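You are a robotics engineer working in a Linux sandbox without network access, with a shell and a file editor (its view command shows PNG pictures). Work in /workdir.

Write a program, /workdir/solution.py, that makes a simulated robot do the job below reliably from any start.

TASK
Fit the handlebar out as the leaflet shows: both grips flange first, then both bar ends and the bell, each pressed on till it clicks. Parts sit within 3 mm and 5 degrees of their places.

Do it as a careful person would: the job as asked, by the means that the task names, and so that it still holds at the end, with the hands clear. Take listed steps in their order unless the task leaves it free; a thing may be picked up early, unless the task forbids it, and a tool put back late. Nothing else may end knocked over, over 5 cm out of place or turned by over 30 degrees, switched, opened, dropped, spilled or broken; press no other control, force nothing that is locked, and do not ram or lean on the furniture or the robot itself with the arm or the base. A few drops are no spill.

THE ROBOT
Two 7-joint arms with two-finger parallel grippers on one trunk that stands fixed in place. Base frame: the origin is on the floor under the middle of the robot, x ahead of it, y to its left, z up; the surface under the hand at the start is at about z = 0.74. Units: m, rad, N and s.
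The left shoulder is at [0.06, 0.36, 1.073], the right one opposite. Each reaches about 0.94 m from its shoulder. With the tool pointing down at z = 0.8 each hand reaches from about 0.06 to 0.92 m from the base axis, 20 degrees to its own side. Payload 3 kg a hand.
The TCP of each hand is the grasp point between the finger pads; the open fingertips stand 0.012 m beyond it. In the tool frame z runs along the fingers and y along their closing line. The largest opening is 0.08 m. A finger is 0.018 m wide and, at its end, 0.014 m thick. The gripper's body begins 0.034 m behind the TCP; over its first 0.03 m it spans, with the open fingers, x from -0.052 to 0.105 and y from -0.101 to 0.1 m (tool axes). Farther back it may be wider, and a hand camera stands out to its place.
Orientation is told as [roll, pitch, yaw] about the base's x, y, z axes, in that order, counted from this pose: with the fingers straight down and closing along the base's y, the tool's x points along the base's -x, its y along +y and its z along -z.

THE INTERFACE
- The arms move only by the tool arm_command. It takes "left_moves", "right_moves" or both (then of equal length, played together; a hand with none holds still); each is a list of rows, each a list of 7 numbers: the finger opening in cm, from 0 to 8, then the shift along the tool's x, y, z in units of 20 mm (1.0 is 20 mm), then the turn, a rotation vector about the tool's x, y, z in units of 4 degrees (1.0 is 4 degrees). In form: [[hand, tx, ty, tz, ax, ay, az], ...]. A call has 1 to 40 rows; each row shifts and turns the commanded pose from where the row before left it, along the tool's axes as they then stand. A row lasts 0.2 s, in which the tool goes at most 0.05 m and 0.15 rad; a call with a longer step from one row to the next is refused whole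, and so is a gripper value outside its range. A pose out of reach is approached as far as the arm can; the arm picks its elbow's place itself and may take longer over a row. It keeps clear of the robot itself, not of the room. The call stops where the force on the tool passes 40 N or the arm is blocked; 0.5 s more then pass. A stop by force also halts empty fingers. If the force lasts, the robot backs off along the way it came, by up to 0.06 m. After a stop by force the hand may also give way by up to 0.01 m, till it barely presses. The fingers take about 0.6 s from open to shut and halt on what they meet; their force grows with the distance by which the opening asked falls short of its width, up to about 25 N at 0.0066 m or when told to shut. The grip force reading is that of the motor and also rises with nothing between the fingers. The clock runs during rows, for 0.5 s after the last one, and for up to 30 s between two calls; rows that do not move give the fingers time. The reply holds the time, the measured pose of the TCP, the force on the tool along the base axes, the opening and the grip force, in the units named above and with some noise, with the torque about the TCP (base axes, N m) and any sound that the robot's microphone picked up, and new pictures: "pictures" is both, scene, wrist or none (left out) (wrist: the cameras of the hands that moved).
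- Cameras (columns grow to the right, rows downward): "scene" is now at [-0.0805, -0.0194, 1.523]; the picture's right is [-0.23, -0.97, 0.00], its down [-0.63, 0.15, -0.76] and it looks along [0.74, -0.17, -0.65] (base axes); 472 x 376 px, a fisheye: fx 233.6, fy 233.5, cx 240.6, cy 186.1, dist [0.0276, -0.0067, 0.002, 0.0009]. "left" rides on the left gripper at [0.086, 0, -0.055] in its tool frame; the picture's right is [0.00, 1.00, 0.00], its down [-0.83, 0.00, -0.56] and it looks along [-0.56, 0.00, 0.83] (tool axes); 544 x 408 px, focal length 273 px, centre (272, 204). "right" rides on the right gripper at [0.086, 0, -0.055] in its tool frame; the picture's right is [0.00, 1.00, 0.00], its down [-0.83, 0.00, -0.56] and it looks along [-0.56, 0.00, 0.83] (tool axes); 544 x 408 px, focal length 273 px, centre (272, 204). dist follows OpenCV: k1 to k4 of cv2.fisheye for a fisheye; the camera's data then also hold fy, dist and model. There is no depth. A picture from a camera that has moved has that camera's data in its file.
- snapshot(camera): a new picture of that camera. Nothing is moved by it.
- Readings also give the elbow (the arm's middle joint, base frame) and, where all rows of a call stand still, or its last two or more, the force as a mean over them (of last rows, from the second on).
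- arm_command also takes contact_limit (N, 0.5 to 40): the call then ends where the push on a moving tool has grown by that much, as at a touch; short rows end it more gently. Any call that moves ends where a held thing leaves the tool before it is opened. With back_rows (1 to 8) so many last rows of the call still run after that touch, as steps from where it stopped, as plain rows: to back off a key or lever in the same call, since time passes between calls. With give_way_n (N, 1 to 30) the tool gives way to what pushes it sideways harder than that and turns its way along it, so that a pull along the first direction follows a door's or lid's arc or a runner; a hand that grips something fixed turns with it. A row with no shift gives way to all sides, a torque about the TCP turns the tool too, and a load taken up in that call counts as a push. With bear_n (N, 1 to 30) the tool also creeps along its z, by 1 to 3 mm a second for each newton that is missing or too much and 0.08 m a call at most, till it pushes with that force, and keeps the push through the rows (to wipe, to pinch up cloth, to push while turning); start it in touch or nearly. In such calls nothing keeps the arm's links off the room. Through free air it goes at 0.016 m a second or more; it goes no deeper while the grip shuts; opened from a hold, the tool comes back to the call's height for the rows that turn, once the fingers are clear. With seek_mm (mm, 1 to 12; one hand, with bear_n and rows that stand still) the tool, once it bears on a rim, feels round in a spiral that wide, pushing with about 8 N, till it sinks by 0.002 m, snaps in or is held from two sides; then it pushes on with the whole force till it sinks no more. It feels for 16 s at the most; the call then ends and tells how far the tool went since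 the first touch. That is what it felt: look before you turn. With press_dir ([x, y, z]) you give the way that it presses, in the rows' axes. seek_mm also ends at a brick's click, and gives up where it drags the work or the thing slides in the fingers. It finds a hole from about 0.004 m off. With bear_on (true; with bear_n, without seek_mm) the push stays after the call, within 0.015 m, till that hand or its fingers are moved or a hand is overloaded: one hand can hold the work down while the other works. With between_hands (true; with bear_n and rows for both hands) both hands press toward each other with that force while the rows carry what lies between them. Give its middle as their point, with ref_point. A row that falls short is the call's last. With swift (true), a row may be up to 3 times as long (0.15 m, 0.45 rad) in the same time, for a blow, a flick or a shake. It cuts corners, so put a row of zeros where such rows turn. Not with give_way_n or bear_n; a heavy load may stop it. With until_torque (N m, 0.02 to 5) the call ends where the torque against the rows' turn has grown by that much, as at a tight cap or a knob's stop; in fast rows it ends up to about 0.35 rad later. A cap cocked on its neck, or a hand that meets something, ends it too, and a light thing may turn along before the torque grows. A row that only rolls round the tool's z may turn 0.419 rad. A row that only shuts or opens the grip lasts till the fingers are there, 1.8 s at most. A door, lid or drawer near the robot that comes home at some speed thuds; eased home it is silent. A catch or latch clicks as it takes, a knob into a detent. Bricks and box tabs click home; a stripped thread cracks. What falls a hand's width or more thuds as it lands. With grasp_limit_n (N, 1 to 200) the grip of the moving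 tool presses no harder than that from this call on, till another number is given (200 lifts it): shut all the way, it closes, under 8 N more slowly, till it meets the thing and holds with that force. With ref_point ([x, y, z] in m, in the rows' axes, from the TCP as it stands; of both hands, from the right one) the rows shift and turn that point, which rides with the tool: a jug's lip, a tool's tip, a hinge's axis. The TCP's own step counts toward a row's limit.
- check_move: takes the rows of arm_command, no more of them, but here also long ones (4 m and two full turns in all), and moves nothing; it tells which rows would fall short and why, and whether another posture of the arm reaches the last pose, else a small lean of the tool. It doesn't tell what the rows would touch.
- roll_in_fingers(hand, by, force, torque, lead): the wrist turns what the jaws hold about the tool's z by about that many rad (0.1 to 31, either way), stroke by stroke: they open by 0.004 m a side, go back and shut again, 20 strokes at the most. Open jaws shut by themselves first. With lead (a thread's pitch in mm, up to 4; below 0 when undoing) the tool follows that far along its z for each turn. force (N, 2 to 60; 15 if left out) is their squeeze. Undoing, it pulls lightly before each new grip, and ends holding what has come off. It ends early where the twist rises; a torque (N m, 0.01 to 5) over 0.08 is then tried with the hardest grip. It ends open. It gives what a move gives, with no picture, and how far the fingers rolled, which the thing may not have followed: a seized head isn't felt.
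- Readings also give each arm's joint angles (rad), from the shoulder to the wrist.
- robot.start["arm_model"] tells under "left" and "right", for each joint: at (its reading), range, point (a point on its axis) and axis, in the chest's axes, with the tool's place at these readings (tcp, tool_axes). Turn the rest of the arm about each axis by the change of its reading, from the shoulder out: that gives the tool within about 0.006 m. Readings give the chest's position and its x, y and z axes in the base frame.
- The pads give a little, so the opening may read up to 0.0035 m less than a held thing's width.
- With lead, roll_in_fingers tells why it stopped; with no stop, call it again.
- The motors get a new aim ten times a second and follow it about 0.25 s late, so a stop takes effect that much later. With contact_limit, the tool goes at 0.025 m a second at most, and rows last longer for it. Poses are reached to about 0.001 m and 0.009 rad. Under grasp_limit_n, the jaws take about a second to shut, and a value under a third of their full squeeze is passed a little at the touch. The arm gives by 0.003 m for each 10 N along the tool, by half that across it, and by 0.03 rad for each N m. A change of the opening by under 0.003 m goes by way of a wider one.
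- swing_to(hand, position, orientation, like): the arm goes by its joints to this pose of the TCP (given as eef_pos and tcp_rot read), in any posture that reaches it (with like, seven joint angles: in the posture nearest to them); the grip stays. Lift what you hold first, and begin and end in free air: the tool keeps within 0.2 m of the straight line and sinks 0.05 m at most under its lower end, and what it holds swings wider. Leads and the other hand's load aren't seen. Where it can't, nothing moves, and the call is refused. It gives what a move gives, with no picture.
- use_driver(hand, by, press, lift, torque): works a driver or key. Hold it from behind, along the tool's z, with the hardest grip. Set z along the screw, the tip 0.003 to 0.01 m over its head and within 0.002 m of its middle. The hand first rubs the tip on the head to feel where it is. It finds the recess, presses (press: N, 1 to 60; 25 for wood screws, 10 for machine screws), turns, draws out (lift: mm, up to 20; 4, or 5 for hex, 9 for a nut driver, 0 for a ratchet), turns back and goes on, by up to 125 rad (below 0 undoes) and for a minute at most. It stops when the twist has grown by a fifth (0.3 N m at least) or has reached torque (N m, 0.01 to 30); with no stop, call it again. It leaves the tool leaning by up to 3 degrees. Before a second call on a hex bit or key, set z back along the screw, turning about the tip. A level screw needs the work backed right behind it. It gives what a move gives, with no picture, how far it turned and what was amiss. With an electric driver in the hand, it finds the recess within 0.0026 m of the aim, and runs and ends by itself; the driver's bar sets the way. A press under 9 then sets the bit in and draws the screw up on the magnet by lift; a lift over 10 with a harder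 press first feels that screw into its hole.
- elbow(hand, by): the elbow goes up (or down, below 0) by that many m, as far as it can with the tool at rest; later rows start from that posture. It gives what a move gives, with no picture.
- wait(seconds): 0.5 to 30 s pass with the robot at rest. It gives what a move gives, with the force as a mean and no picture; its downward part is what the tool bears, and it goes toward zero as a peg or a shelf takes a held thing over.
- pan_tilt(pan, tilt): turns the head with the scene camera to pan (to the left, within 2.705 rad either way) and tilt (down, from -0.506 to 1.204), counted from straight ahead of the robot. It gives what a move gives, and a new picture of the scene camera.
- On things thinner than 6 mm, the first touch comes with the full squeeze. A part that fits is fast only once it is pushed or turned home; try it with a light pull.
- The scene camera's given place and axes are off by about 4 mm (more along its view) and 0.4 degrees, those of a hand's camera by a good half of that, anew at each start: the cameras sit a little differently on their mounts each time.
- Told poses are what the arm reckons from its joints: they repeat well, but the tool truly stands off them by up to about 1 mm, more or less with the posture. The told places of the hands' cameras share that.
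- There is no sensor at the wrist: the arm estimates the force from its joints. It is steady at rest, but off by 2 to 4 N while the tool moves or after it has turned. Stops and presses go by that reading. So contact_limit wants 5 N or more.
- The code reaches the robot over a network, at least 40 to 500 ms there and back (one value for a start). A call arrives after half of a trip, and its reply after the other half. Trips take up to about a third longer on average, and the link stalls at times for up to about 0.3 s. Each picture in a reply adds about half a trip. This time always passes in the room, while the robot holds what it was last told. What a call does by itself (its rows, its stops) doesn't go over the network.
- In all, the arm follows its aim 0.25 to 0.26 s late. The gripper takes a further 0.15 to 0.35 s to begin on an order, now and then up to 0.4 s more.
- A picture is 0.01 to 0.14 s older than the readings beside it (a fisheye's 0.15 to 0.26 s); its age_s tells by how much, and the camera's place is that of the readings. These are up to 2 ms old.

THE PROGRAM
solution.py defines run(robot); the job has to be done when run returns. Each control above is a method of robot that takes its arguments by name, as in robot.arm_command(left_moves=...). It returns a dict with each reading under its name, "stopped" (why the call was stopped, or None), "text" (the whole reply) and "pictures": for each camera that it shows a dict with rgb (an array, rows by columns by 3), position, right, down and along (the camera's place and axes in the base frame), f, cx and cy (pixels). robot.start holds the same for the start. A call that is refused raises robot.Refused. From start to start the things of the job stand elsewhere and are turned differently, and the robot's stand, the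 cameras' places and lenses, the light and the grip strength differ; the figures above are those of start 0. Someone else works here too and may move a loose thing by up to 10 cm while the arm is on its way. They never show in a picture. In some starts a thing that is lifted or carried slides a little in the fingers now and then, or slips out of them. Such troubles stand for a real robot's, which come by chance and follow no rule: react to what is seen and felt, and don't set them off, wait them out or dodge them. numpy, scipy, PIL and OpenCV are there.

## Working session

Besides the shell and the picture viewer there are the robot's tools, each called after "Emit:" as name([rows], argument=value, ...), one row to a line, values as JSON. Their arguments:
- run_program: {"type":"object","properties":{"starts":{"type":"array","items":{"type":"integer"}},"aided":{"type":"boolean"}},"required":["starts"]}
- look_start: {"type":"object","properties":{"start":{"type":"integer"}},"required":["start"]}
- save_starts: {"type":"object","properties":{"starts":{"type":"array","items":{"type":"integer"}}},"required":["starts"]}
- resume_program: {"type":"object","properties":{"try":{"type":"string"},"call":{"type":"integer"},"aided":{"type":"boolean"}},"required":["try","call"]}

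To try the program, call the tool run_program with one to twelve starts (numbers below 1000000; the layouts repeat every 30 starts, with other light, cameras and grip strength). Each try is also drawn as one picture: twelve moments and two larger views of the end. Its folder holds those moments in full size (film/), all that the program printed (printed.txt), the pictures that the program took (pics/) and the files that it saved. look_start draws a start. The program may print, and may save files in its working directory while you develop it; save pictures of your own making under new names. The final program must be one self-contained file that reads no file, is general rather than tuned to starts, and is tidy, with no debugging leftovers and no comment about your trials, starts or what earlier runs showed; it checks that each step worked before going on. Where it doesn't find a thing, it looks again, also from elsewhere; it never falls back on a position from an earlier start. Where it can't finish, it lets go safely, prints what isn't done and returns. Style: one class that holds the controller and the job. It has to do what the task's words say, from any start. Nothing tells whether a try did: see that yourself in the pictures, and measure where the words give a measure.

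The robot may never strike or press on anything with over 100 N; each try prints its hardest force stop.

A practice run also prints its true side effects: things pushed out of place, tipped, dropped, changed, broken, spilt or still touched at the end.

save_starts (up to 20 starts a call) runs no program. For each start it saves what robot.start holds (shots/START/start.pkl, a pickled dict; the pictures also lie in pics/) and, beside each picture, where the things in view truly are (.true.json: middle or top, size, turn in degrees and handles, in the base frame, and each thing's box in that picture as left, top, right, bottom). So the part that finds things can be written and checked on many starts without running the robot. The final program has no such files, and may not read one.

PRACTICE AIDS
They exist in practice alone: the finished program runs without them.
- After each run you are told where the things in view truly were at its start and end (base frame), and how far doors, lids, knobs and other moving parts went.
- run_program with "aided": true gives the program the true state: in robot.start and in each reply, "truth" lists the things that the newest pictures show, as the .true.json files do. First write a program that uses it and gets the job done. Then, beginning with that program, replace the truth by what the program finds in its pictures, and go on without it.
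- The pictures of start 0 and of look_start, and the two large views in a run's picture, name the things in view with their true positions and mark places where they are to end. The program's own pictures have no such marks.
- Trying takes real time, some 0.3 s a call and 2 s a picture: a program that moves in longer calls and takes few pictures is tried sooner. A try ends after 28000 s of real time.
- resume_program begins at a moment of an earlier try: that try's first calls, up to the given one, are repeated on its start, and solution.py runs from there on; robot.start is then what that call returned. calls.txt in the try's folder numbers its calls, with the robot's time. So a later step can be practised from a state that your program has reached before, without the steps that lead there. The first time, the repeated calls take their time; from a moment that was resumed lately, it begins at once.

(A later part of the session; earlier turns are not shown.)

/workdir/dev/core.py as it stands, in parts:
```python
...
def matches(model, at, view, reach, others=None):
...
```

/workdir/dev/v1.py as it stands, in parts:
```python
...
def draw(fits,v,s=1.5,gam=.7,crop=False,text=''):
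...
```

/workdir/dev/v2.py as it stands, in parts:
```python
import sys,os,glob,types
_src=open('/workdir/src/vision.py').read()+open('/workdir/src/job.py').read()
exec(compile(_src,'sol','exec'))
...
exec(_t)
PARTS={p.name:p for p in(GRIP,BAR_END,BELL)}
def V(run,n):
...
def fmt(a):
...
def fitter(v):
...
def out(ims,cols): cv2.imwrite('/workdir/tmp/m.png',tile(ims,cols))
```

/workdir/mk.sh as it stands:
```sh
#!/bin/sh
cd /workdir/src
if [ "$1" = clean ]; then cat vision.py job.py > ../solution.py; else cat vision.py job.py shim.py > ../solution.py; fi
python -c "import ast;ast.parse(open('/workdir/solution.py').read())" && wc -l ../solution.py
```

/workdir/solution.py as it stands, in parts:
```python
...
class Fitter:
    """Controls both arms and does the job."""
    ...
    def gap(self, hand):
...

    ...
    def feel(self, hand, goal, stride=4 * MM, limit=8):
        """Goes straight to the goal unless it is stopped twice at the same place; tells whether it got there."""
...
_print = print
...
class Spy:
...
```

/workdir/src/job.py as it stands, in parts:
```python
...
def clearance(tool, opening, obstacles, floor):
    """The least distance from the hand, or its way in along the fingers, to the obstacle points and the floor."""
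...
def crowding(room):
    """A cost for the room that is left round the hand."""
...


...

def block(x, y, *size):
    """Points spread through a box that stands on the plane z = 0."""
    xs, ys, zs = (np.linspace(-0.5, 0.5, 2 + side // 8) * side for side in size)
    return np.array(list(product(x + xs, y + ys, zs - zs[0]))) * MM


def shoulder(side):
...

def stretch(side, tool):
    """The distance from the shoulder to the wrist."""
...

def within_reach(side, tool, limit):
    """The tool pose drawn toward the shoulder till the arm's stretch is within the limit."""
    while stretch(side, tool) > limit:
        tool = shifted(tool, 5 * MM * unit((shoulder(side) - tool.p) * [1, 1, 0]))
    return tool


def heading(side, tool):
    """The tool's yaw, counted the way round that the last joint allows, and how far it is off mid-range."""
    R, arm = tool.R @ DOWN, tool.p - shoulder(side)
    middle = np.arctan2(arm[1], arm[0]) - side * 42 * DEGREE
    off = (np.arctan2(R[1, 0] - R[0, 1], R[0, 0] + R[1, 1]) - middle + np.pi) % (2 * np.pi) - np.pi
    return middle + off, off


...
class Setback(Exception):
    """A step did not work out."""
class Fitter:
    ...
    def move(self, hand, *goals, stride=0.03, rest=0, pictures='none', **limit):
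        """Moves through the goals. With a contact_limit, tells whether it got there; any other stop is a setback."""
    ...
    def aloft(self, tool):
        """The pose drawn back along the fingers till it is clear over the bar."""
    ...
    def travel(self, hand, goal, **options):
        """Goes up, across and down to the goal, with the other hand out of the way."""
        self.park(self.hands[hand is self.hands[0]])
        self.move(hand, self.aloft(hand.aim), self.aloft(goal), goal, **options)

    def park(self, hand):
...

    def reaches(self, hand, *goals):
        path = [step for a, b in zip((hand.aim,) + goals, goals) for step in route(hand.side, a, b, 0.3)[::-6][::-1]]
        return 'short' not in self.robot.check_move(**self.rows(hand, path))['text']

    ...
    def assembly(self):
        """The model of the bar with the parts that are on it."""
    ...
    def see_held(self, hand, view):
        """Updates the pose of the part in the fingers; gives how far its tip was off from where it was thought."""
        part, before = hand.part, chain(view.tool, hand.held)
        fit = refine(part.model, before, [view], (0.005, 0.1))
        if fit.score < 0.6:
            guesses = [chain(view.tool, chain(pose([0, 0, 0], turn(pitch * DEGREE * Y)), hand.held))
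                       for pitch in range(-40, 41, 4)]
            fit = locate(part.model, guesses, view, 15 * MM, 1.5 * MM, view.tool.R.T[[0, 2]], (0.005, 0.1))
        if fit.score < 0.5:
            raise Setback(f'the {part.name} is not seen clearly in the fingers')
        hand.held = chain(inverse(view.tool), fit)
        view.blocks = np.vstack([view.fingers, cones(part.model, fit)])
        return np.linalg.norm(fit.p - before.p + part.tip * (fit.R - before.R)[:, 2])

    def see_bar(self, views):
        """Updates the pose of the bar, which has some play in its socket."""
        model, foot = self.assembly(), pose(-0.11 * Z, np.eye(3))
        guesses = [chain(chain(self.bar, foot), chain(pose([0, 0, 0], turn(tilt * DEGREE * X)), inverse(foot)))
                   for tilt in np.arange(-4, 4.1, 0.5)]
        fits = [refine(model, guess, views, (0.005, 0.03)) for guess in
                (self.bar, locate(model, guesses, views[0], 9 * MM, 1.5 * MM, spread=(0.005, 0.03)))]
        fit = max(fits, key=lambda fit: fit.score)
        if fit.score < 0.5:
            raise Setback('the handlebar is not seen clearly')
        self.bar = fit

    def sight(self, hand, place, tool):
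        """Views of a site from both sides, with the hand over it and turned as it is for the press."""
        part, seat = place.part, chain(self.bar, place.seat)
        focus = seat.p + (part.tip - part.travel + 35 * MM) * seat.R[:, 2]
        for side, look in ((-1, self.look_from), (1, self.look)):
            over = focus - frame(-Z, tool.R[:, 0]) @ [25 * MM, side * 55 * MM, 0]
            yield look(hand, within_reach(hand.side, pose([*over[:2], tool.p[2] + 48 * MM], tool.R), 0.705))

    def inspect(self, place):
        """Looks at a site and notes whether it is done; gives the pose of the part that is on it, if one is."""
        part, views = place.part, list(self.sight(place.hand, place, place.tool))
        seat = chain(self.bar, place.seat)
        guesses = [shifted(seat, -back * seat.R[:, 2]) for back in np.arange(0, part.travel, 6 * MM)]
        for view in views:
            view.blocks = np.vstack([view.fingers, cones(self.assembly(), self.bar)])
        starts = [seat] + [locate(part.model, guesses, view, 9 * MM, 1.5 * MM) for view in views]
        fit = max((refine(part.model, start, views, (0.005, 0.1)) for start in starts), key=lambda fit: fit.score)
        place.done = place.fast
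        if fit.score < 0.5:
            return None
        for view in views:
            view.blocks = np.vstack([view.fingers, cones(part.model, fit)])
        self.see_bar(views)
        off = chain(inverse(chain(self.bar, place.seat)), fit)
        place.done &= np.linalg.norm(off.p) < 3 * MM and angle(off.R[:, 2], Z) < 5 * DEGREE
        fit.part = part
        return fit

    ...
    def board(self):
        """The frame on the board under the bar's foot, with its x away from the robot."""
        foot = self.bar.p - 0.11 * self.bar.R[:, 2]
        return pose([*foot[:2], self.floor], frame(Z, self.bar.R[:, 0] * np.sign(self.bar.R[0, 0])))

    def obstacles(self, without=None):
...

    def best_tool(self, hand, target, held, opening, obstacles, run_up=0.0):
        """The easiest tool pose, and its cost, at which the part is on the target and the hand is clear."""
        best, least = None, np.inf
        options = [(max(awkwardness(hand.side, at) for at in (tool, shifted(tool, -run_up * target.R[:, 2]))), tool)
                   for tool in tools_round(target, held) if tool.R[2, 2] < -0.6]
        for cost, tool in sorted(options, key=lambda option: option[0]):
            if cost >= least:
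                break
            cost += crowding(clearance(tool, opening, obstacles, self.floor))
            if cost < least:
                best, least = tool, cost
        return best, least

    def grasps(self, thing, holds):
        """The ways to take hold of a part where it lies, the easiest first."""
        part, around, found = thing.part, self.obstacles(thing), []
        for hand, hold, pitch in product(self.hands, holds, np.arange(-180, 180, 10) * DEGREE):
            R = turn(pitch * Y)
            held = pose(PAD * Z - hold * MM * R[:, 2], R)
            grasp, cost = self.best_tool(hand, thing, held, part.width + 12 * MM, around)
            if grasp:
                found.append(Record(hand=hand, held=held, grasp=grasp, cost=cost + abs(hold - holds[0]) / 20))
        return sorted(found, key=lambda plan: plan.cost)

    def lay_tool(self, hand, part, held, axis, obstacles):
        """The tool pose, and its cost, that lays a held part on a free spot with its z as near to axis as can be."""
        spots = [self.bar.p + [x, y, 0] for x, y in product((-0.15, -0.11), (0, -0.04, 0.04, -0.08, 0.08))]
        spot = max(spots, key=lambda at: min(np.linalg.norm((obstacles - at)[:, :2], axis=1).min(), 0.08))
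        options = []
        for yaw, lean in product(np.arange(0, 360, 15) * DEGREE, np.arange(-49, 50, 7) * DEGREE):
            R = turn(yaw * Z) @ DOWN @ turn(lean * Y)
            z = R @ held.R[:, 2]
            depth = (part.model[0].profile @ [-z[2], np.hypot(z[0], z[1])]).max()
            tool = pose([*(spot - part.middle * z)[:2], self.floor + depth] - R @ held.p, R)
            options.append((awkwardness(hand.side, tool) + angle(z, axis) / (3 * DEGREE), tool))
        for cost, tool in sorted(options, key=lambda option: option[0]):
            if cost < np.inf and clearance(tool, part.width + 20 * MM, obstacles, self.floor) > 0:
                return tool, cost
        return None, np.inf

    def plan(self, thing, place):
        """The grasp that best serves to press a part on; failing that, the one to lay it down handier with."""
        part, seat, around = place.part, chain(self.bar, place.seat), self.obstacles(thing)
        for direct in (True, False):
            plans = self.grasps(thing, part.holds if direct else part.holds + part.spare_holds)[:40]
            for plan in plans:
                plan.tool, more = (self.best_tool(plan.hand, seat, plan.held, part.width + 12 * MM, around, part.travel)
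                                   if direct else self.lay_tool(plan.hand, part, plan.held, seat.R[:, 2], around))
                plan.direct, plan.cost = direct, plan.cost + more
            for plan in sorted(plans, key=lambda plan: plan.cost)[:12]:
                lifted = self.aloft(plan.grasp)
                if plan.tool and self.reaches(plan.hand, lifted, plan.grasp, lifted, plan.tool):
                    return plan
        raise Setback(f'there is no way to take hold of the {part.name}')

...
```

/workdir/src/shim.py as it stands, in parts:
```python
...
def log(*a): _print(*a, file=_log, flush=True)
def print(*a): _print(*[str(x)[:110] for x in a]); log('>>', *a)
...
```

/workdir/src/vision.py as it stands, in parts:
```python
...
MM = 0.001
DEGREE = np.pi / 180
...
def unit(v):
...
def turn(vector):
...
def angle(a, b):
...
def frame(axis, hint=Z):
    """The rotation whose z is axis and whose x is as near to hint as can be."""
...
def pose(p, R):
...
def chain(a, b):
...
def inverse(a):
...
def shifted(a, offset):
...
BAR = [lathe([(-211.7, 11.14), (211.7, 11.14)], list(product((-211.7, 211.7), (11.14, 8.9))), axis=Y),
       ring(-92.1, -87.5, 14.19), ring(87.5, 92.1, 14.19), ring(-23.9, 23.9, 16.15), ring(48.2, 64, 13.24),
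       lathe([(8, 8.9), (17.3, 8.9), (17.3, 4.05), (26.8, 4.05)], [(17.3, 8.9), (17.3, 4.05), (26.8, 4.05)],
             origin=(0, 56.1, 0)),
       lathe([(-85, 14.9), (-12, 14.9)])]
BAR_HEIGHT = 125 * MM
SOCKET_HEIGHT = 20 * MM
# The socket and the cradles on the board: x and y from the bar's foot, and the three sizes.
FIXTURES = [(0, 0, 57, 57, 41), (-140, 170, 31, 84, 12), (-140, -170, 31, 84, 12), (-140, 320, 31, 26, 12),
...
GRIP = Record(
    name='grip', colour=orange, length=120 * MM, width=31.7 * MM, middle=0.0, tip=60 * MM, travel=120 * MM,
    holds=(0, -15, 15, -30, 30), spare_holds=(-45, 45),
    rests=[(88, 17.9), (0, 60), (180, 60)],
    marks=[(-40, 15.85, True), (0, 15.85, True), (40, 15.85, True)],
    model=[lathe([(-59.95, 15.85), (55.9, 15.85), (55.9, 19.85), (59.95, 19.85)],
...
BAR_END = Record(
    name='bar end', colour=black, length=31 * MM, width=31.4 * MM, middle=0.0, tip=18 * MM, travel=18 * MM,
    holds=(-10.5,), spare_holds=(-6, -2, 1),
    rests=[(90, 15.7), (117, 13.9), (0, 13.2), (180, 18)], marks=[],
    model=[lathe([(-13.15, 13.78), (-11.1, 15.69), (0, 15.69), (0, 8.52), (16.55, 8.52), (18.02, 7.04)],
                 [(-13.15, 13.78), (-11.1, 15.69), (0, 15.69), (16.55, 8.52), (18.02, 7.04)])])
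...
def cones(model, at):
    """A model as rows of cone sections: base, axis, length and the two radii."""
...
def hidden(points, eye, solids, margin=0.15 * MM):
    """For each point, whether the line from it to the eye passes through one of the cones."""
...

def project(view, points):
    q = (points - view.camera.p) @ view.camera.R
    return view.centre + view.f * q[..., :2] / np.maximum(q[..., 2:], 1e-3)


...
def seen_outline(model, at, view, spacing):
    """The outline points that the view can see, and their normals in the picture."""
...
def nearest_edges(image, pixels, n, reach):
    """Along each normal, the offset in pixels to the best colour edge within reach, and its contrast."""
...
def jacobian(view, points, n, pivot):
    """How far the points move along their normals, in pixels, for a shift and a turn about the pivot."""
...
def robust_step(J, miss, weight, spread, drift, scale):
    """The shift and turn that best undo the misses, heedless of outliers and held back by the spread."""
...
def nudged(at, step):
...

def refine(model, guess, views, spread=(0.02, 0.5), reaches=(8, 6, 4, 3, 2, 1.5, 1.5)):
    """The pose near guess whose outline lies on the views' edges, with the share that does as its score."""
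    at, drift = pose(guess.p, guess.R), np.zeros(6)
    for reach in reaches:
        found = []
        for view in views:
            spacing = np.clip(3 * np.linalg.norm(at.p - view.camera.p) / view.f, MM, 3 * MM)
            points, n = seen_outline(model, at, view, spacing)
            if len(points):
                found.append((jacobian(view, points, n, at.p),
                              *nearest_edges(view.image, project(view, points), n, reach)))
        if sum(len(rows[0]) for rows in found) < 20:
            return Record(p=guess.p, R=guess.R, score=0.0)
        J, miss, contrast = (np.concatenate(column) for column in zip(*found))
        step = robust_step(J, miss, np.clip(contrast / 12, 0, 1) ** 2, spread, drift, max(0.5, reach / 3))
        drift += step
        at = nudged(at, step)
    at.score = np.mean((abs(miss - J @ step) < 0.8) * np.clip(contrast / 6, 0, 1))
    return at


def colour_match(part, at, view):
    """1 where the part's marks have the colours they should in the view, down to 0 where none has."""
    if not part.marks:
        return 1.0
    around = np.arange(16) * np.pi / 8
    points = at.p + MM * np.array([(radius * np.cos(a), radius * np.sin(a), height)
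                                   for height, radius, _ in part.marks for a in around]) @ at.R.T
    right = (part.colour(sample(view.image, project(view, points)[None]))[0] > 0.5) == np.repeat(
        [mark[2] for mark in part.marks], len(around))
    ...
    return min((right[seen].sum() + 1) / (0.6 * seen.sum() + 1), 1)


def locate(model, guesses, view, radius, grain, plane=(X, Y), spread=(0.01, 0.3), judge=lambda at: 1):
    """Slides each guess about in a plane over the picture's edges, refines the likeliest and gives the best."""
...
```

```bash
cd /workdir; grep -E "find_bar|see_bar" runs/011_start4/log.txt | cut -c1-120; cat > tmp/a.py <<'E'
exec(open('/workdir/dev/v2.py').read())
vs=[V('011_start4',n) for n in (13,14)]
for v in vs: v.blocks=np.vstack([v.fingers,cones(GRIP.model,chain(v.tool,v.held))])
F=fitter(vs[0]); print(F.bar.p, Rotation.from_matrix(F.bar.R).as_rotvec(degrees=True))
true=refine(BAR,pose([.776,-.07,.877],np.eye(3)),vs,(.005,.03),(2,1.5,1.5)); print(true.p,Rotation.from_matrix(true.R).as_rotvec(degrees=True),true.score)
F.see_bar(vs); print(F.bar.score)
out([draw([(BAR,f)],v,s=1.4,gam=1) for f in (true,F.bar) for v in vs],2)
E
python tmp/a.py
```

```text
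  = find_bar (0.8s) [776.7 -70.3 876.4] [0.2 0.4 0.1] s0.86
  = see_bar (0.5s) [775.4 -71.5 877.8] [-1.2  0.6 -0.8] s0.54 T handlebar [776. -70. 828.] t0
  = see_bar (0.5s) [776.1 -72.4 877.2] [-1.5  0.5 -1. ] s0.50 T handlebar [776. -70. 828.] t0
  = see_bar (0.5s) [775.9 -73.  877.5] [-2.6  0.5 -1.6] s0.56 T handlebar [776. -70. 828.] t0
  = see_bar (0.5s) [777.6 -73.5 874.5] [-2.3  0.3 -1.5] s0.52 T handlebar [776. -70. 828.] t0
  !! see_bar: the handlebar is not seen clearly
  = see_bar (0.5s) [775.5 -70.9 877.3] [-0.1  0.3  0.1] s0.76 T handlebar [776. -70. 828.] t0
  = see_bar (0.6s) [775.5 -68.8 878.4] [-1.1  0.2 -0.2] s0.66 T handlebar [776. -69. 829.] t1
  = see_bar (0.7s) [776.  -69.7 876.2] [-0.9  0.3  0. ] s0.79 T handlebar [776. -69. 829.] t1
  = see_bar (0.9s) [776.1 -71.  876.2] [-0.1 -0.  -0.2] s0.77 T handlebar [776. -70. 828.] t0
  = see_bar (0.7s) [776.  -70.  877.3] [-0.1 -0.2 -0.3] s0.70 T handlebar [776. -70. 828.] t0
  = see_bar (0.9s) [776.  -71.  877.3] [-0.1 -0.  -0.9] s0.63 T handlebar [776. -70. 828.] t0
  = see_bar (0.7s) [775.6 -71.5 876.3] [-0.1  0.2 -0.9] s0.85 T handlebar [776. -70. 828.] t0
  = see_bar (0.9s) [776.  -71.1 875.5] [-0.2  0.1 -0.1] s0.74 T handlebar [776. -70. 828.] t0
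  = see_bar (1.4s) [775.6 -70.6 877.1] [-0.1  0.1 -0.1] s0.77 T handlebar [776. -70. 828.] t0
  = see_bar (2.2s) [776.1 -71.  876.6] [-0.3  0.1 -0.4] s0.71 T handlebar [776. -70. 828.] t0
[ 0.78 -0.07  0.88] [0.24 0.41 0.1 ]
[ 0.78 -0.07  0.88] [-0.19 -0.56 -0.14] 0.7117541
0.57550037
```

View /workdir/tmp/m.png

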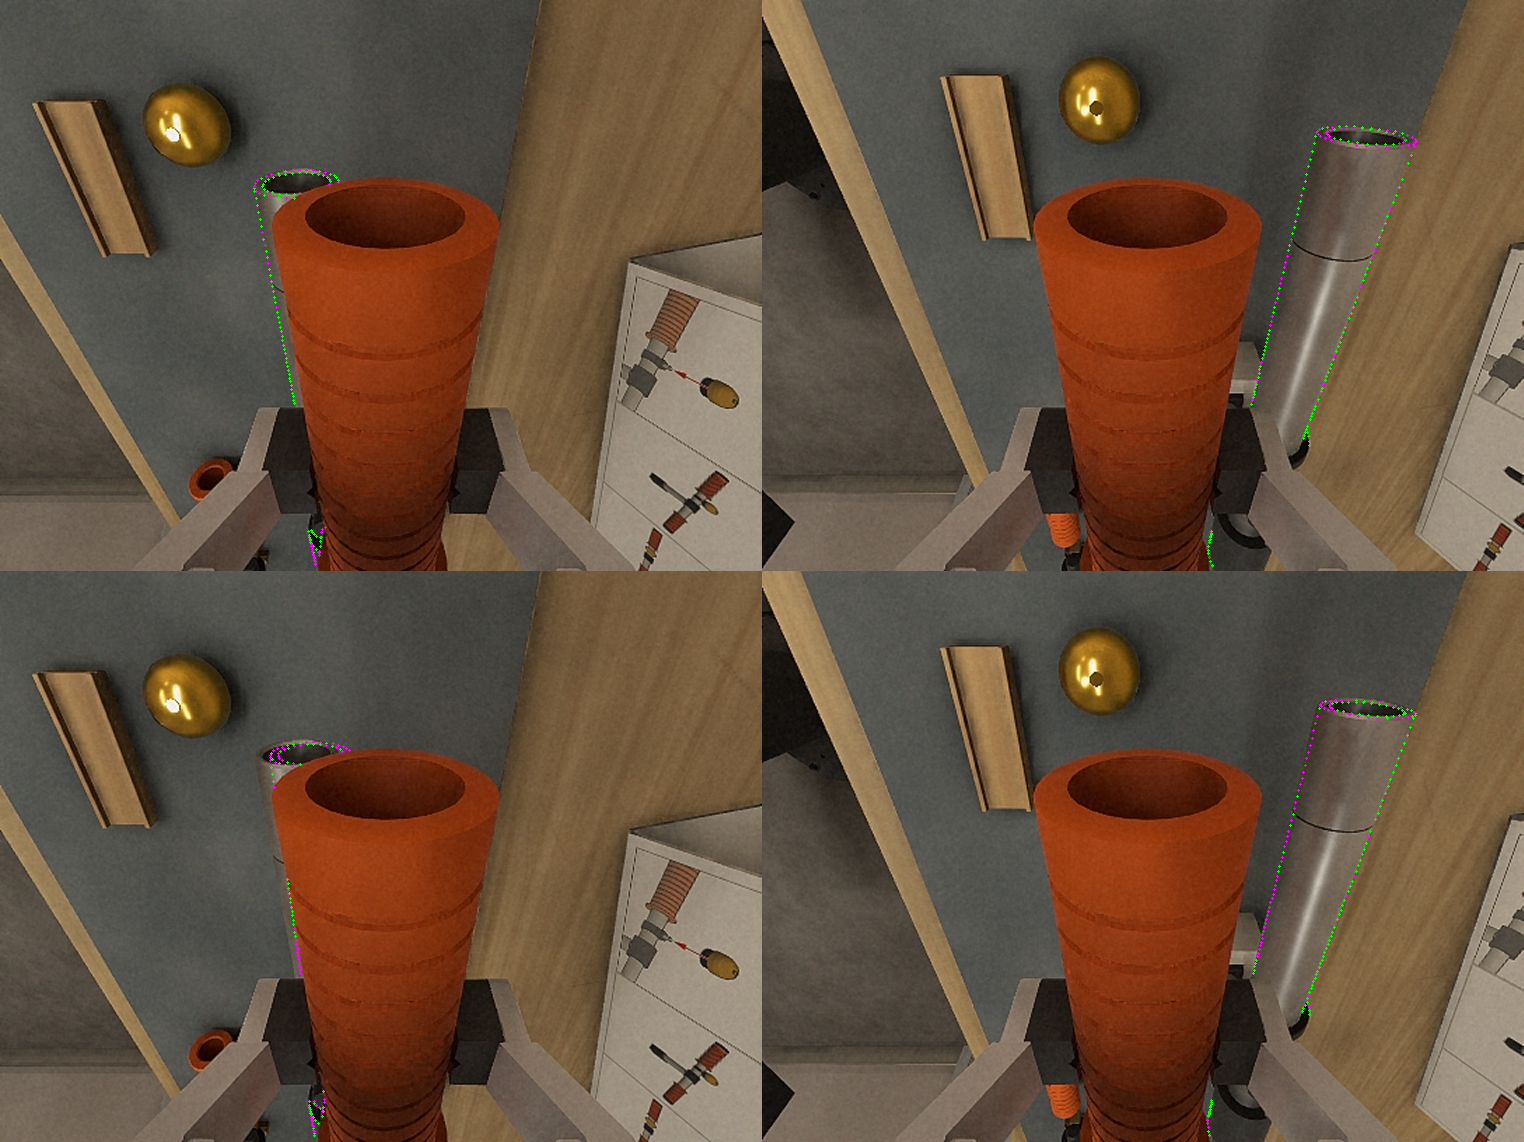

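```bash
cd /workdir; cat > dev/ed.py <<'E'
class Ed:
    def __init__(s,f): s.f='/workdir/src/'+f; s.t=open(s.f).read()
    def rep(s,a,b):
        assert s.t.count(a)==1,(s.t.count(a),a); s.t=s.t.replace(a,b)
    def span(s,start,end,new):
        a=s.t.index(start); b=s.t.index(end,a); s.t=s.t[:a]+new+s.t[b:]
    def save(s): open(s.f,'w').write(s.t)
v,j=Ed('vision.py'),Ed('job.py')
E
python - <<'E'
exec(open('/workdir/dev/ed.py').read())
v.span("def refine(","def colour_match",'''def matches(model, at, view, reach):
    """For the outline of a model: its jacobian, and the offset and contrast of the picture's edges near it."""
    pixel = np.linalg.norm(at.p - view.camera.p) / view.f
    points, n = seen_outline(model, at, view, np.clip(3 * pixel, MM, 3 * MM))
    if not len(points):
        return np.zeros((0, 6)), np.zeros(0), np.zeros(0)
    offset, contrast = nearest_edges(view.image, project(view, points), n, reach)
    depth = (points - view.camera.p) @ view.camera.R[:, 2]
    beyond = points + n @ view.camera.R.T[:2] * ((offset + 2 * np.sign(offset)) * depth / view.f)[:, None]
    own = ~hidden(beyond, view.camera.p, view.blocks)
    return jacobian(view, points, n, at.p)[own], offset[own], contrast[own]


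def refine(model, guess, views, spread=(0.02, 0.5), reaches=WIDE):
    """The pose near guess whose outline lies on the views' edges, with the share that does as its score."""
    at, drift = pose(guess.p, guess.R), np.zeros(6)
    for reach in reaches:
        J, miss, contrast = map(np.concatenate, zip(*(matches(model, at, view, reach) for view in views)))
        if len(miss) < 20:
            return Record(p=guess.p, R=guess.R, score=0.0)
        step = robust_step(J, miss, np.clip(contrast / 12, 0, 1) ** 2, spread, drift, max(0.5, reach / 3))
        drift += step
        at = nudged(at, step)
    at.score = np.mean((abs(miss - J @ step) < 0.8) * np.clip(contrast / 6, 0, 1))
    return at


def best_fit(model, guesses, views, spread):
    return max((refine(model, guess, views, spread, reaches) for guess, reaches in product(guesses, (WIDE, NARROW))),
               key=lambda fit: fit.score)


''')
v.rep("def project(view, points):","""WIDE = (8, 6, 4, 3, 2, 1.5, 1.5)  # how many pixels far edges are sought, round by round
NARROW = (3, 3, 2, 2, 1.5, 1.5)


def project(view, points):""")
j.span("        fits = [refine(model, guess, views, (0.005, 0.03)) for guess in","        if fit.score < 0.5:\n            raise Setback('the handlebar",
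'''        spread = (0.005, 0.03)
        fit = best_fit(model, [self.bar] + [locate(model, guesses, view, 9 * MM, 1.5 * MM, spread=spread)
                                            for view in views], views, spread)
''')
j.rep("        fit = max((refine(part.model, start, views, (0.005, 0.1)) for start in starts), key=lambda fit: fit.score)\n",
      "        fit = best_fit(part.model, starts, views, (0.005, 0.1))\n")
j.span("def within_reach(","def heading",'''def within_reach(side, tool, limit, lean=0):
    """The tool leant by up to so many degrees, then drawn toward the shoulder, till the stretch is within limit."""
    inward = unit((shoulder(side) - tool.p) * [1, 1, 0])
    while stretch(side, tool) > limit:
        lean -= 2
        tool = (pose(tool.p, turn(2 * DEGREE * np.cross(Z, inward)) @ tool.R) if lean >= 0
                else shifted(tool, 5 * MM * inward))
    return tool


''')
j.rep("tool.R), 0.705))","tool.R), 0.7, 20))")
j.rep("def best_tool(self, hand, target, held, opening, obstacles, run_up=0.0):","def best_tool(self, hand, target, held, opening, obstacles, floor, run_up=0.0):")
j.rep("crowding(clearance(tool, opening, obstacles, self.floor))","crowding(clearance(tool, opening, obstacles, floor))")
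j.rep("        part, around, found = thing.part, self.obstacles(thing), []\n","        part, around, found = thing.part, self.obstacles(thing), []\n        floor = min(self.floor, thing.p[2] - underside(part, thing.R[:, 2]))\n")
j.rep("part.width + 12 * MM, around)\n","part.width + 12 * MM, around, floor)\n")
j.rep("""            depth = (part.model[0].profile @ [-z[2], np.hypot(z[0], z[1])]).max()
            tool = pose([*(spot - part.middle * z)[:2], self.floor + depth] - R @ held.p, R)""","""            tool = pose([*(spot - part.middle * z)[:2], self.floor + underside(part, z)] - R @ held.p, R)""")
j.rep("def block(x, y","""def underside(part, axis):
    \"\"\"How far a part with its z along that axis reaches below its origin.\"\"\"
    return (part.model[0].profile @ [-axis[2], np.hypot(*axis[:2])]).max()


def block(x, y""")
j.rep("""                plan.tool, more = (self.best_tool(plan.hand, seat, plan.held, part.width + 12 * MM, around, part.travel)
                                   if direct else self.lay_tool(plan.hand, part, plan.held, seat.R[:, 2], around))
""","""                if direct:
                    plan.tool, more = self.best_tool(plan.hand, seat, plan.held, part.width + 12 * MM, around,
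                                                     self.floor, part.travel)
                else:
                    plan.tool, more = self.lay_tool(plan.hand, part, plan.held, seat.R[:, 2], around)
""")
j.rep("""        self.park(self.hands[hand is self.hands[0]])
        self.move(hand, self.aloft(hand.aim), self.aloft(goal), goal, **options)
""","""        self.make_way(hand)
        self.move(hand, self.aloft(hand.aim), self.aloft(goal), goal, **options)

    def make_way(self, hand):
        self.park(self.hands[hand is self.hands[0]])
""")
j.rep("    def reaches(self, hand, *goals):\n","    def reaches(self, hand, *goals):\n        self.make_way(hand)\n")
v.save(); j.save()
E
cat > dev/tbar.py <<'E'
# robustness of see_bar on the saved sight pairs, from perturbed priors
exec(open('/workdir/dev/v2.py').read())
import re
rng=np.random.default_rng(0)
for r in sorted(glob.glob('/workdir/runs/'+sys.argv[1]+'*')):
    L=open(r+'/log.txt').read().split('\n'); pics=[]; res=[]
    for l in L:
        m=re.match(r'#(\d+) t\d+ \w n\d+ pic',l)
        if m: pics.append(int(m[1]))
        if 'see_bar' in l and '!!' not in l:
            vs=[V('',f'{r}/v{n:03d}.pkl') for n in pics[-2:]]
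            if not vs[1].part: continue
            part=PARTS[vs[1].part]; F=fitter(vs[0]); b0=F.bar
            for v in vs:
                f=refine(part.model,chain(v.tool,vs[1].held),[v],(.005,.1)); v.blocks=np.vstack([v.fingers,cones(part.model,f)])
            seat=[p for p in F.sites if not p.done][0].seat; mouth=seat.p+(part.tip-part.travel)*seat.R[:,2]
            P=[];S=[]
            for k in range(4):
                foot=pose(-.11*Z,np.eye(3))
                F.bar=chain(chain(b0,foot),chain(pose(rng.normal(size=3)*[.0015,.0015,.0007]*(k>0),turn(rng.normal(size=3)*[.015,.005,.007]*(k>0))),inverse(foot)))
                try: F.see_bar(vs)
                except Setback: S.append(0); continue
                P.append(F.bar.p+F.bar.R@mouth); S.append(F.bar.score)
            P=np.array(P)*1e3; res.append(f"{part.name[:4]}{pics[-1]} {np.ptp(P,axis=0).max():.1f} s{min(S):.2f}")
    print(r[-11:],' | '.join(res))
E
time python dev/tbar.py 011
```

```text
011_start14 grip14 0.0 s0.73 | grip40 0.0 s0.74 | bar 66 0.0 s0.69 | bar 97 0.0 s0.82
/011_start2 grip14 0.0 s0.80 | grip42 0.0 s0.81 | bar 72 0.0 s0.82 | bar 104 0.0 s0.72 | bell136 0.0 s0.75
011_start23 grip14 0.0 s0.75 | grip42 0.0 s0.79 | bar 67 0.0 s0.79 | bar 101 0.0 s0.83 | bell147 0.0 s0.75
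011_start25 grip14 0.0 s0.78 | grip40 0.0 s0.73 | bar 68 0.0 s0.82 | bar 99 0.0 s0.76 | bell152 0.0 s0.78
/011_start4 grip14 0.0 s0.72 | grip22 0.0 s0.67 | grip30 0.0 s0.69 | grip55 6.3 s0.54 | grip84 0.0 s0.76 | grip111 0.2 s0.79 | bar 138 0.0 s0.70 | bar 171 0.0 s0.85 | bell206 0.0 s0.77
/011_start7 grip14 0.0 s0.75 | grip42 0.0 s0.78 | bar 69 0.0 s0.71 | bar 101 0.0 s0.84 | bell135 0.0 s0.75
real	3m53.771s
user	3m49.043s
sys	0m2.352s
```

```bash
cd /workdir; python - <<'E'
exec(open('/workdir/dev/ed.py').read())
j.span("        model, foot = self.assembly(), pose(-0.11 * Z, np.eye(3))","        spread = (0.005, 0.03)","""        model, foot, upright = self.assembly(), self.bar.p - STEM * self.bar.R[:, 2], frame(Z, self.bar.R[:, 0])
        turns = [upright @ turn(np.array([tilt, 0, yaw]) * DEGREE)
                 for tilt, yaw in product(np.arange(-3, 3.1, 0.75), (-1.5, 0, 1.5))]
        guesses = [pose(foot + STEM * R[:, 2], R) for R in turns]
""")
j.rep("foot = self.bar.p - 0.11 * self.bar.R[:, 2]","foot = self.bar.p - STEM * self.bar.R[:, 2]")
v.rep("SOCKET_HEIGHT = 20 * MM\n","STEM = 110 * MM  # from the bar down to where it rocks in its socket\nSOCKET_HEIGHT = 20 * MM\n")
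v.save(); j.save()
E
grep -B8 "done=True none" runs/011_start14/log.txt | cut -c1-150; grep -h "= inspect" runs/011_*/log.txt | grep -v none | sed 's/.*= inspect ([0-9.s]*)//; s/ T .*//' | sed 's/\[[^]]*\] t[0-9.]* y[-0-9.]* s/s/' | sort | cut -c1-100
cat > tmp/a.py <<'E'
exec(open('/workdir/dev/v2.py').read())
import re
L=open('/workdir/runs/011_start14/log.txt').read().split('done=True none')[0]
ns=[int(x) for x in re.findall(r'#(\d+) t\d+ \w n\d+ pic',L)][-2:]
vs=[V('011_start14',n) for n in ns]; F=fitter(vs[0]); seat=chain(F.bar,F.sites[2].seat)
for v in vs: v.blocks=np.vstack([v.fingers,cones(F.assembly(),F.bar)])
f=best_fit(BAR_END.model,[seat],vs,(.005,.1)); print(fmt(seat),fmt(f))
out([draw([(BAR_END.model,g)],v,crop=350,gam=.6) for g in (seat,f) for v in vs],4)
E
python tmp/a.py
```

```text
#78 t169 l n3 [677.5 205.  880.3] [  0.1   1.  -89.3] F [-1.8, 17.2, 5.0] g30.4  
#79 t170 l n3 [677.1 201.9 880.5] [  0.1   0.9 -89.4] F [-0.4, 12.3, 4.3] g30.4  ['heard: snap']
  = press (0.0s) left bar end fast=True clicked=True
#80 t171 l n1 [677.2 202.4 879.3] [  0.1   0.9 -89.6] F [0.1, 2.5, -0.2] g30.4  
#81 t173 l n4 [676.9 201.6 878.9] [  0.1   0.8 -89.6] F [-0.6, 0.1, -0.6] g50.5  
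#82 t175 l n4 [676.7 201.5 918.8] [  0.1   0.8 -89.6] F [-1.6, 0.7, -0.6] g50.5  
#83 t177 l n6 pic [731.4 132.3 926.2] [ -0.2   1.  -89.6] F [-0.3, -1.0, 0.5] g50.5  
#84 t178 l n5 pic [620.9 131.9 926.1] [  0.    0.9 -89.6] F [-0.8, -0.1, -0.4] g50.5  
  = inspect (0.3s) left bar end done=True none T end [676. 190. 877.] t91 | end [ 536. -337.  776.] t89
 bell done=True s0.60 off [ 0.2  0.7 -1.2] t0.9 y72.6
 bell done=True s0.71 off [ 0.1  0.5 -0.8] t0.5 y38.9
 bell done=True s0.76 off [-0.6  0.1 -1.3] t0.4 y-31.8
 bell done=True s0.79 off [-0.2  0.1 -0.4] t0.1 y-16.7
 bell done=True s0.79 off [0.3 0.4 0. ] t1.1 y19.2
 left bar end done=True s0.50 off [-0.  -0.1  0.4] t2.5 y-65.2
 left bar end done=True s0.53 off [-0.1 -0.1  0.6] t0.3 y-35.7
 left bar end done=True s0.55 off [-0.1 -0.2  0.3] t0.7 y-8.8
 left bar end done=True s0.55 off [0.  0.1 1. ] t0.4 y-113.9
 left bar end done=True s0.67 off [ 0.1  0.  -0. ] t0.9 y-22.1
 left grip done=True s0.59 off [-0.1 -0.1 -0. ] t0.2 y-143.5
 left grip done=True s0.72 off [-0.   0.  -0.2] t0.0 y164.0
 left grip done=True s0.72 off [-0.1 -0.   0. ] t0.0 y-107.8
 left grip done=True s0.72 off [-0.1 -0.   0. ] t0.3 y-171.6
 left grip done=True s0.76 off [-0. -0. -0.] t0.1 y-171.7
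 left grip done=True s0.78 off [-0.  -0.  -0.1] t0.1 y-178.4
 right bar end done=True s0.63 off [0.  0.1 0.1] t0.9 y102.8
 right bar end done=True s0.69 off [-0.1 -0.  -0.1] t0.9 y56.5
 right bar end done=True s0.76 off [ 0. -0.  0.] t0.8 y64.3
 right bar end done=True s0.80 off [-0.1  0.1  0.1] t1.1 y-6.0
 right bar end done=True s0.81 off [-0.2 -0.2  0.5] t1.7 y56.7
 right bar end done=True s0.83 off [ 0.1 -0.1  0.2] t1.3 y76.6
 right grip done=True s0.77 off [-0.   0.  -0.1] t0.1 y138.4
 right grip done=True s0.77 off [-0.1  0.  -0.1] t0.2 y172.3
 right grip done=True s0.79 off [-0.1 -0.  -0.1] t0.2 y-169.3
 right grip done=True s0.80 off [-0.1 -0.  -0.1] t0.2 y-162.8
 right grip done=True s0.82 off [-0.1 -0.  -0.1] t0.2 y-171.4
 right grip done=True s0.86 off [-0.1  0.  -0.1] t0.3 y178.9
[676.4 192.4 877.2] t90.1 y-89.8 [676.9 191.5 876.8] t89.5 y-89.8 s0.48
```

View /workdir/tmp/m.png

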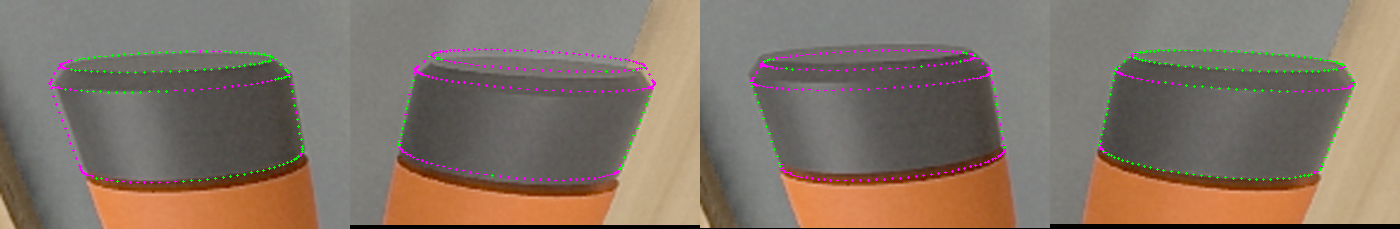

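```bash
cd /workdir; cat > dev/teps.py <<'E'
exec(open('/workdir/dev/v2.py').read())
import re
def solve(model,at,vs):
    cams=[v.camera for v in vs]; eps=np.zeros(3); drift=np.zeros(6)
    for reach in (3,2,2,1.5,1.5):
        rows=[]
        for v,c in zip(vs,cams):
            rot=chain(chain(v.tool,pose([0,0,0],turn(eps))),inverse(v.tool)); v.camera=chain(rot,c)
            J,m,k=matches(model,at,v,reach)
            Jr=J[:,3:]+np.cross(at.p-v.tool.p,J[:,:3])
            rows.append((np.hstack([J,-Jr@v.tool.R]),m,k))
        J,m,k=map(np.concatenate,zip(*rows)); w0=np.clip(k/12,0,1)**2; st=np.zeros(9)
        pr=np.diag(np.repeat([.005,.03,.01],3)**-2.)
        for wd in (4,2,1.4,1,1):
            w=w0/(1+((m-J@st)/(.5*wd))**2)**2; H=J.T*w@J+pr; st=np.linalg.solve(H,J.T@(w*m)-pr@np.r_[drift,eps])
        drift+=st[:6]; eps+=st[6:]; at=nudged(at,st[:6])
    return at,eps,np.sqrt(np.diag(np.linalg.inv(H)))[6:],np.mean((abs(m-J@st)<.8)*np.clip(k/6,0,1))
for r in sorted(glob.glob('/workdir/runs/'+sys.argv[1]+'*')):
    L=open(r+'/log.txt').read().split('\n'); pics=[]; res={'left':[],'right':[]}
    for l in L:
        m=re.match(r'#(\d+) t\d+ \w n\d+ pic',l)
        if m: pics.append(int(m[1]))
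        m=re.search(r'see_bar \S+ \[(.*?)\] \[(.*?)\] s(\S+)',l)
        if m and float(m[3])>.6:
            vs=[V('',f'{r}/v{n:03d}.pkl') for n in pics[-2:]]; F=fitter(vs[0])
            b=pose(np.array(m[1].split(),float)*MM,turn(np.array(m[2].split(),float)*DEGREE))
            if vs[1].part:
                part=PARTS[vs[1].part]
                for v in vs: v.blocks=np.vstack([v.fingers,cones(part.model,chain(v.tool,vs[1].held))])
            else: [p for p in F.sites if not p.done][0].done=True
            at,e,sd,s=solve(F.assembly(),b,vs)
            res[vs[0].hand].append(f"{e[2]/DEGREE:+.2f}/{e[0]/DEGREE:+.2f}({m[3]}>{s:.2f})")
    for h in res: print(r[-7:],h[0],' '.join(res[h]))
print(sd/DEGREE)
E
time python dev/teps.py 011
```

```text
start14 l -0.04/+0.22(0.73>0.78) +0.02/+0.75(0.70>0.79) -0.03/+0.75(0.69>0.83)
start14 r -0.24/+0.17(0.71>0.77) +0.13/-0.03(0.81>0.83) +0.08/-0.03(0.82>0.84) -0.17/-0.12(0.78>0.80)
_start2 l +0.10/-0.05(0.80>0.82) +0.24/+0.30(0.78>0.80) +0.13/-0.04(0.82>0.84) +0.32/+0.09(0.78>0.82) +0.38/+0.37(0.75>0.78) +0.29/-0.12(0.77>0.77)
_start2 r +0.05/-0.01(0.79>0.78) -0.06/+0.09(0.83>0.83) +0.30/+0.25(0.72>0.81) -0.03/-0.12(0.77>0.78)
start23 l +0.07/-0.28(0.76>0.77) +0.22/-0.02(0.76>0.78) +0.20/+0.01(0.78>0.80) +0.26/-0.29(0.66>0.74) +0.32/+0.28(0.75>0.75) +0.27/-0.47(0.74>0.75)
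start23 r -0.10/-0.04(0.78>0.77) +0.11/-0.07(0.84>0.82) +0.04/+0.04(0.83>0.83) +0.19/-0.09(0.74>0.80)
start25 l +0.04/+0.02(0.79>0.78) -0.27/+0.28(0.75>0.81) -0.00/-0.19(0.81>0.82) +0.02/+0.16(0.71>0.72) +0.02/+0.03(0.78>0.78) -0.08/-0.28(0.75>0.77)
start25 r +0.01/-0.17(0.73>0.73) +0.03/-0.12(0.79>0.77) +0.12/+0.01(0.75>0.81) -0.02/-0.06(0.67>0.69)
_start4 l -0.14/+0.42(0.76>0.84) -0.38/+0.57(0.66>0.72) -0.47/+0.44(0.70>0.76) +0.41/+1.03(0.63>0.66) +0.12/+0.35(0.77>0.77) +0.38/-0.12(0.71>0.75)
_start4 r +0.16/-0.14(0.79>0.83) +0.21/-0.05(0.77>0.79) +0.06/+0.13(0.85>0.87) +0.22/-0.10(0.74>0.74)
_start7 l -0.26/-0.16(0.74>0.77) -0.28/-0.07(0.76>0.81) -0.36/-0.03(0.71>0.80) -0.36/+0.05(0.73>0.76) +0.04/+0.18(0.75>0.75) +0.07/+0.02(0.74>0.73)
_start7 r -0.03/+0.06(0.77>0.76) +0.04/-0.07(0.81>0.81) -0.09/-0.15(0.84>0.84) +0.05/-0.35(0.70>0.75)
[0.22 0.51 0.09]
real	0m10.616s
user	0m7.802s
sys	0m0.258s
```

```bash
cd /workdir; grep -B2 " L9 " runs/011_start2/log.txt | grep "pic" | cut -c1-100; cat > dev/tol.py <<'E'

def run(robot):
    F = Fitter(Spy(robot))
    hand = [h for h in F.hands if F.gap(h) < .045][0]; hand.opening = 0
    t = hand.aim; bell = F.gap(hand) > .035
    axis = -Z if bell else -unit(t.R[:, 0]); a = frame(axis, X)
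    for d in (a[:, 0], -a[:, 0], a[:, 1], -a[:, 1]):
        res = []
        for m in (1, 1.5, 2, 2.5, 3, 4, 5):
            s = shifted(t, m * MM * d); F.move(hand, s)
            e = (F.tool(hand).p - t.p) @ d
            ok = F.feel(hand, shifted(s, 12 * MM * axis), 1.5 * MM, 9)
            res.append(f"{e*1e3:.1f}:{'ok' if ok else 'JAM'}({(F.tool(hand).p-t.p)@axis*1e3:.0f})")
            F.feel(hand, s, limit=12)
            if not ok: break
        _print(d.round(0), ' '.join(res))
E
./mk.sh; cat dev/tol.py >> solution.py
```

```text
#17 t40 l n1 pic [726.4 311.  879.2] [  0.1   1.1 -90. ] F [0.5, -0.6, 0.7] g30.2  
#46 t99 r n1 pic [ 723.7 -249.1  880.4] [-0.1  0.4 89.1] F [-0.2, -1.8, -1.1] g29.9  
#77 t161 l n1 pic [729.2 280.6 879. ] [  0.1   0.5 -91.2] F [1.1, -2.2, 1.2] g30.2  
#109 t219 r n1 pic [ 722.8 -219.4  879.8] [ 0.   0.8 88.9] F [0.3, 2.4, 1.2] g29.9  
#140 t278 l n1 pic [726.5  86.9 929. ] [  0.5   2.2 -60.3] F [0.9, 0.3, 0.6] g38.9  
1091 ../solution.py
```

Emit:
resume_program(try="011_start2", call=17)

```text
start 2: the program ran to its end; ended at 165 s after 84 calls; force stops 0; side effects: hb grip l is still touched; picture: runs/012_start2/film.png
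truly, at the start (base frame, m): orange handlebar grip middle [0.586, 0.2, 0.775], turned -76.0 degrees; black bar end middle [0.586, 0.347, 0.775], turned -90.0 degrees; orange handlebar grip middle [0.586, -0.14, 0.775], turned -104.0 degrees; black bar end middle [0.586, -0.287, 0.775], turned -90.0 degrees; brass bell middle [0.602, 0.068, 0.768], turned 84.0 degrees; silver handlebar middle [0.726, 0.03, 0.828], turned -90.0 degrees; handlebar kit board middle [0.666, 0.03, 0.766], turned -90.0 degrees
truly, at the end (base frame, m): orange handlebar grip middle [0.727, 0.31, 0.872], turned -95.0 degrees; black bar end middle [0.586, 0.347, 0.775], turned -90.0 degrees; orange handlebar grip middle [0.586, -0.14, 0.775], turned -110.0 degrees; black bar end middle [0.586, -0.288, 0.775], turned -90.0 degrees; brass bell middle [0.602, 0.068, 0.768], turned 84.0 degrees; silver handlebar middle [0.726, 0.03, 0.828], turned -89.0 degrees; paste pot middle [0.826, 0.565, 0.761], turned -100.0 degrees; handlebar kit board middle [0.666, 0.03, 0.766], turned -90.0 degrees; lube dropper middle [0.926, 0.56, 0.779], turned 90.0 degrees; handlebar leaflet middle [1.06, 0.115, 0.873], turned -101.0 degrees; white axle bolt pack middle [0.646, 0.7, 0.751], turned -86.0 degrees
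[ 1. -0. -0.] 1.0:ok(12) 1.9:ok(12) 1.5:ok(13) 2.2:ok(12) 3.2:ok(10) 4.0:ok(9) 4.9:ok(8)
[-1.  0.  0.] 0.5:ok(11) 1.2:ok(12) 2.1:ok(12) 1.9:ok(12) 3.1:ok(11) 3.8:ok(12) 4.7:ok(10)
[ 0. -0.  1.] 1.5:ok(9) 2.1:ok(9) 2.3:ok(9) 2.9:ok(9) 3.0:ok(9) 4.1:ok(9) 5.3:ok(9)
[-0.  0. -1.] -0.0:ok(9) 1.1:ok(9) 1.1:ok(9) 2.1:ok(9) 2.4:ok(9) 4.1:ok(9) 4.3:ok(9)
```

Emit:
resume_program(try="011_start2", call=77)

```text
start 2: the program ran to its end; ended at 285 s after 84 calls; force stops 0; side effects: hb end l is still touched; picture: runs/013_start2/film.png
truly, at the start (base frame, m): orange handlebar grip middle [0.586, 0.2, 0.775], turned -76.0 degrees; black bar end middle [0.586, 0.347, 0.775], turned -90.0 degrees; orange handlebar grip middle [0.586, -0.14, 0.775], turned -104.0 degrees; black bar end middle [0.586, -0.287, 0.775], turned -90.0 degrees; brass bell middle [0.602, 0.068, 0.768], turned 84.0 degrees; silver handlebar middle [0.726, 0.03, 0.828], turned -90.0 degrees; handlebar kit board middle [0.666, 0.03, 0.766], turned -90.0 degrees
truly, at the end (base frame, m): orange handlebar grip middle [0.724, 0.182, 0.877], turned 179.0 degrees; black bar end middle [0.729, 0.266, 0.873], turned -1.0 degrees; orange handlebar grip middle [0.728, -0.122, 0.877], turned 2.0 degrees; black bar end middle [0.586, -0.287, 0.776], turned -90.0 degrees; brass bell middle [0.602, 0.068, 0.768], turned 84.0 degrees; silver handlebar middle [0.726, 0.03, 0.828], turned -89.0 degrees; handlebar kit board middle [0.666, 0.03, 0.766], turned -90.0 degrees; paste pot middle [0.826, 0.565, 0.761], turned -100.0 degrees; lube dropper middle [0.926, 0.56, 0.779], turned 90.0 degrees; handlebar leaflet middle [1.06, 0.115, 0.873], turned -101.0 degrees; teal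 stunt peg middle [1.016, 0.56, 0.765], turned 90.0 degrees; white axle bolt pack middle [0.646, 0.7, 0.751], turned -86.0 degrees
[ 1. -0. -0.] 1.1:ok(12) 1.1:ok(13) 1.3:ok(11) 2.5:ok(12) 2.7:ok(11) 3.1:ok(10) 4.6:ok(10)
[-1.  0.  0.] 1.2:ok(12) 1.6:ok(13) 1.6:ok(13) 2.3:ok(12) 2.8:ok(13) 3.9:ok(11) 5.2:ok(11)
[ 0. -0.  1.] 1.2:ok(10) 1.5:ok(9) 2.5:ok(9) 2.5:ok(10) 3.7:ok(9) 4.2:ok(10) 5.0:ok(10)
[-0.  0. -1.] 1.2:ok(10) 1.7:ok(10) 1.8:ok(10) 2.8:ok(10) 2.5:ok(10) 3.9:ok(10) 4.6:ok(10)
```

Emit:
resume_program(try="011_start2", call=140)

```text
start 2: the program ran to its end; ended at 370 s after 62 calls; force stops 0; side effects: hb bell is still touched; picture: runs/014_start2/film.png
truly, at the start (base frame, m): orange handlebar grip middle [0.586, 0.2, 0.775], turned -76.0 degrees; black bar end middle [0.586, 0.347, 0.775], turned -90.0 degrees; orange handlebar grip middle [0.586, -0.14, 0.775], turned -104.0 degrees; black bar end middle [0.586, -0.287, 0.775], turned -90.0 degrees; brass bell middle [0.602, 0.068, 0.768], turned 84.0 degrees; silver handlebar middle [0.726, 0.03, 0.828], turned -90.0 degrees; handlebar kit board middle [0.666, 0.03, 0.766], turned -90.0 degrees
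truly, at the end (base frame, m): orange handlebar grip middle [0.728, 0.182, 0.877], turned 178.0 degrees; orange handlebar grip middle [0.724, -0.122, 0.877], turned 1.0 degrees; brass bell middle [0.728, 0.088, 0.927], turned 88.0 degrees; silver handlebar middle [0.726, 0.03, 0.828], turned -91.0 degrees; handlebar kit board middle [0.666, 0.03, 0.766], turned -90.0 degrees; handlebar leaflet middle [1.06, 0.115, 0.873], turned -101.0 degrees
[1. 0. 0.] 1.1:ok(12) 1.0:ok(13) 1.6:ok(7) 2.2:ok(8) 2.6:JAM(6)
[-1. -0. -0.] 1.4:ok(12) 0.7:ok(12) 1.3:ok(12) 1.5:ok(13) 1.4:ok(13) 3.1:JAM(6)
[ 0. -1.  0.] 3.0:JAM(6)
[-0.  1. -0.] -1.3:ok(13) -0.9:ok(13) -0.7:ok(12) -0.8:ok(13) -0.6:ok(12) 0.8:ok(13) 1.8:JAM(6)
```

```bash
cd /workdir; python - <<'E'
exec(open('/workdir/dev/ed.py').read())
j.rep("""        place.done = place.fast
        if fit.score < 0.5:
            return None
""","""        off, place.done = chain(inverse(seat), fit), place.fast
        if fit.score < 0.42 or np.linalg.norm(off.p[:2]) > 9 * MM or angle(off.R[:, 2], Z) > 10 * DEGREE:
            return None
""")
j.save()
E
./mk.sh
```

```text
1091 ../solution.py
```

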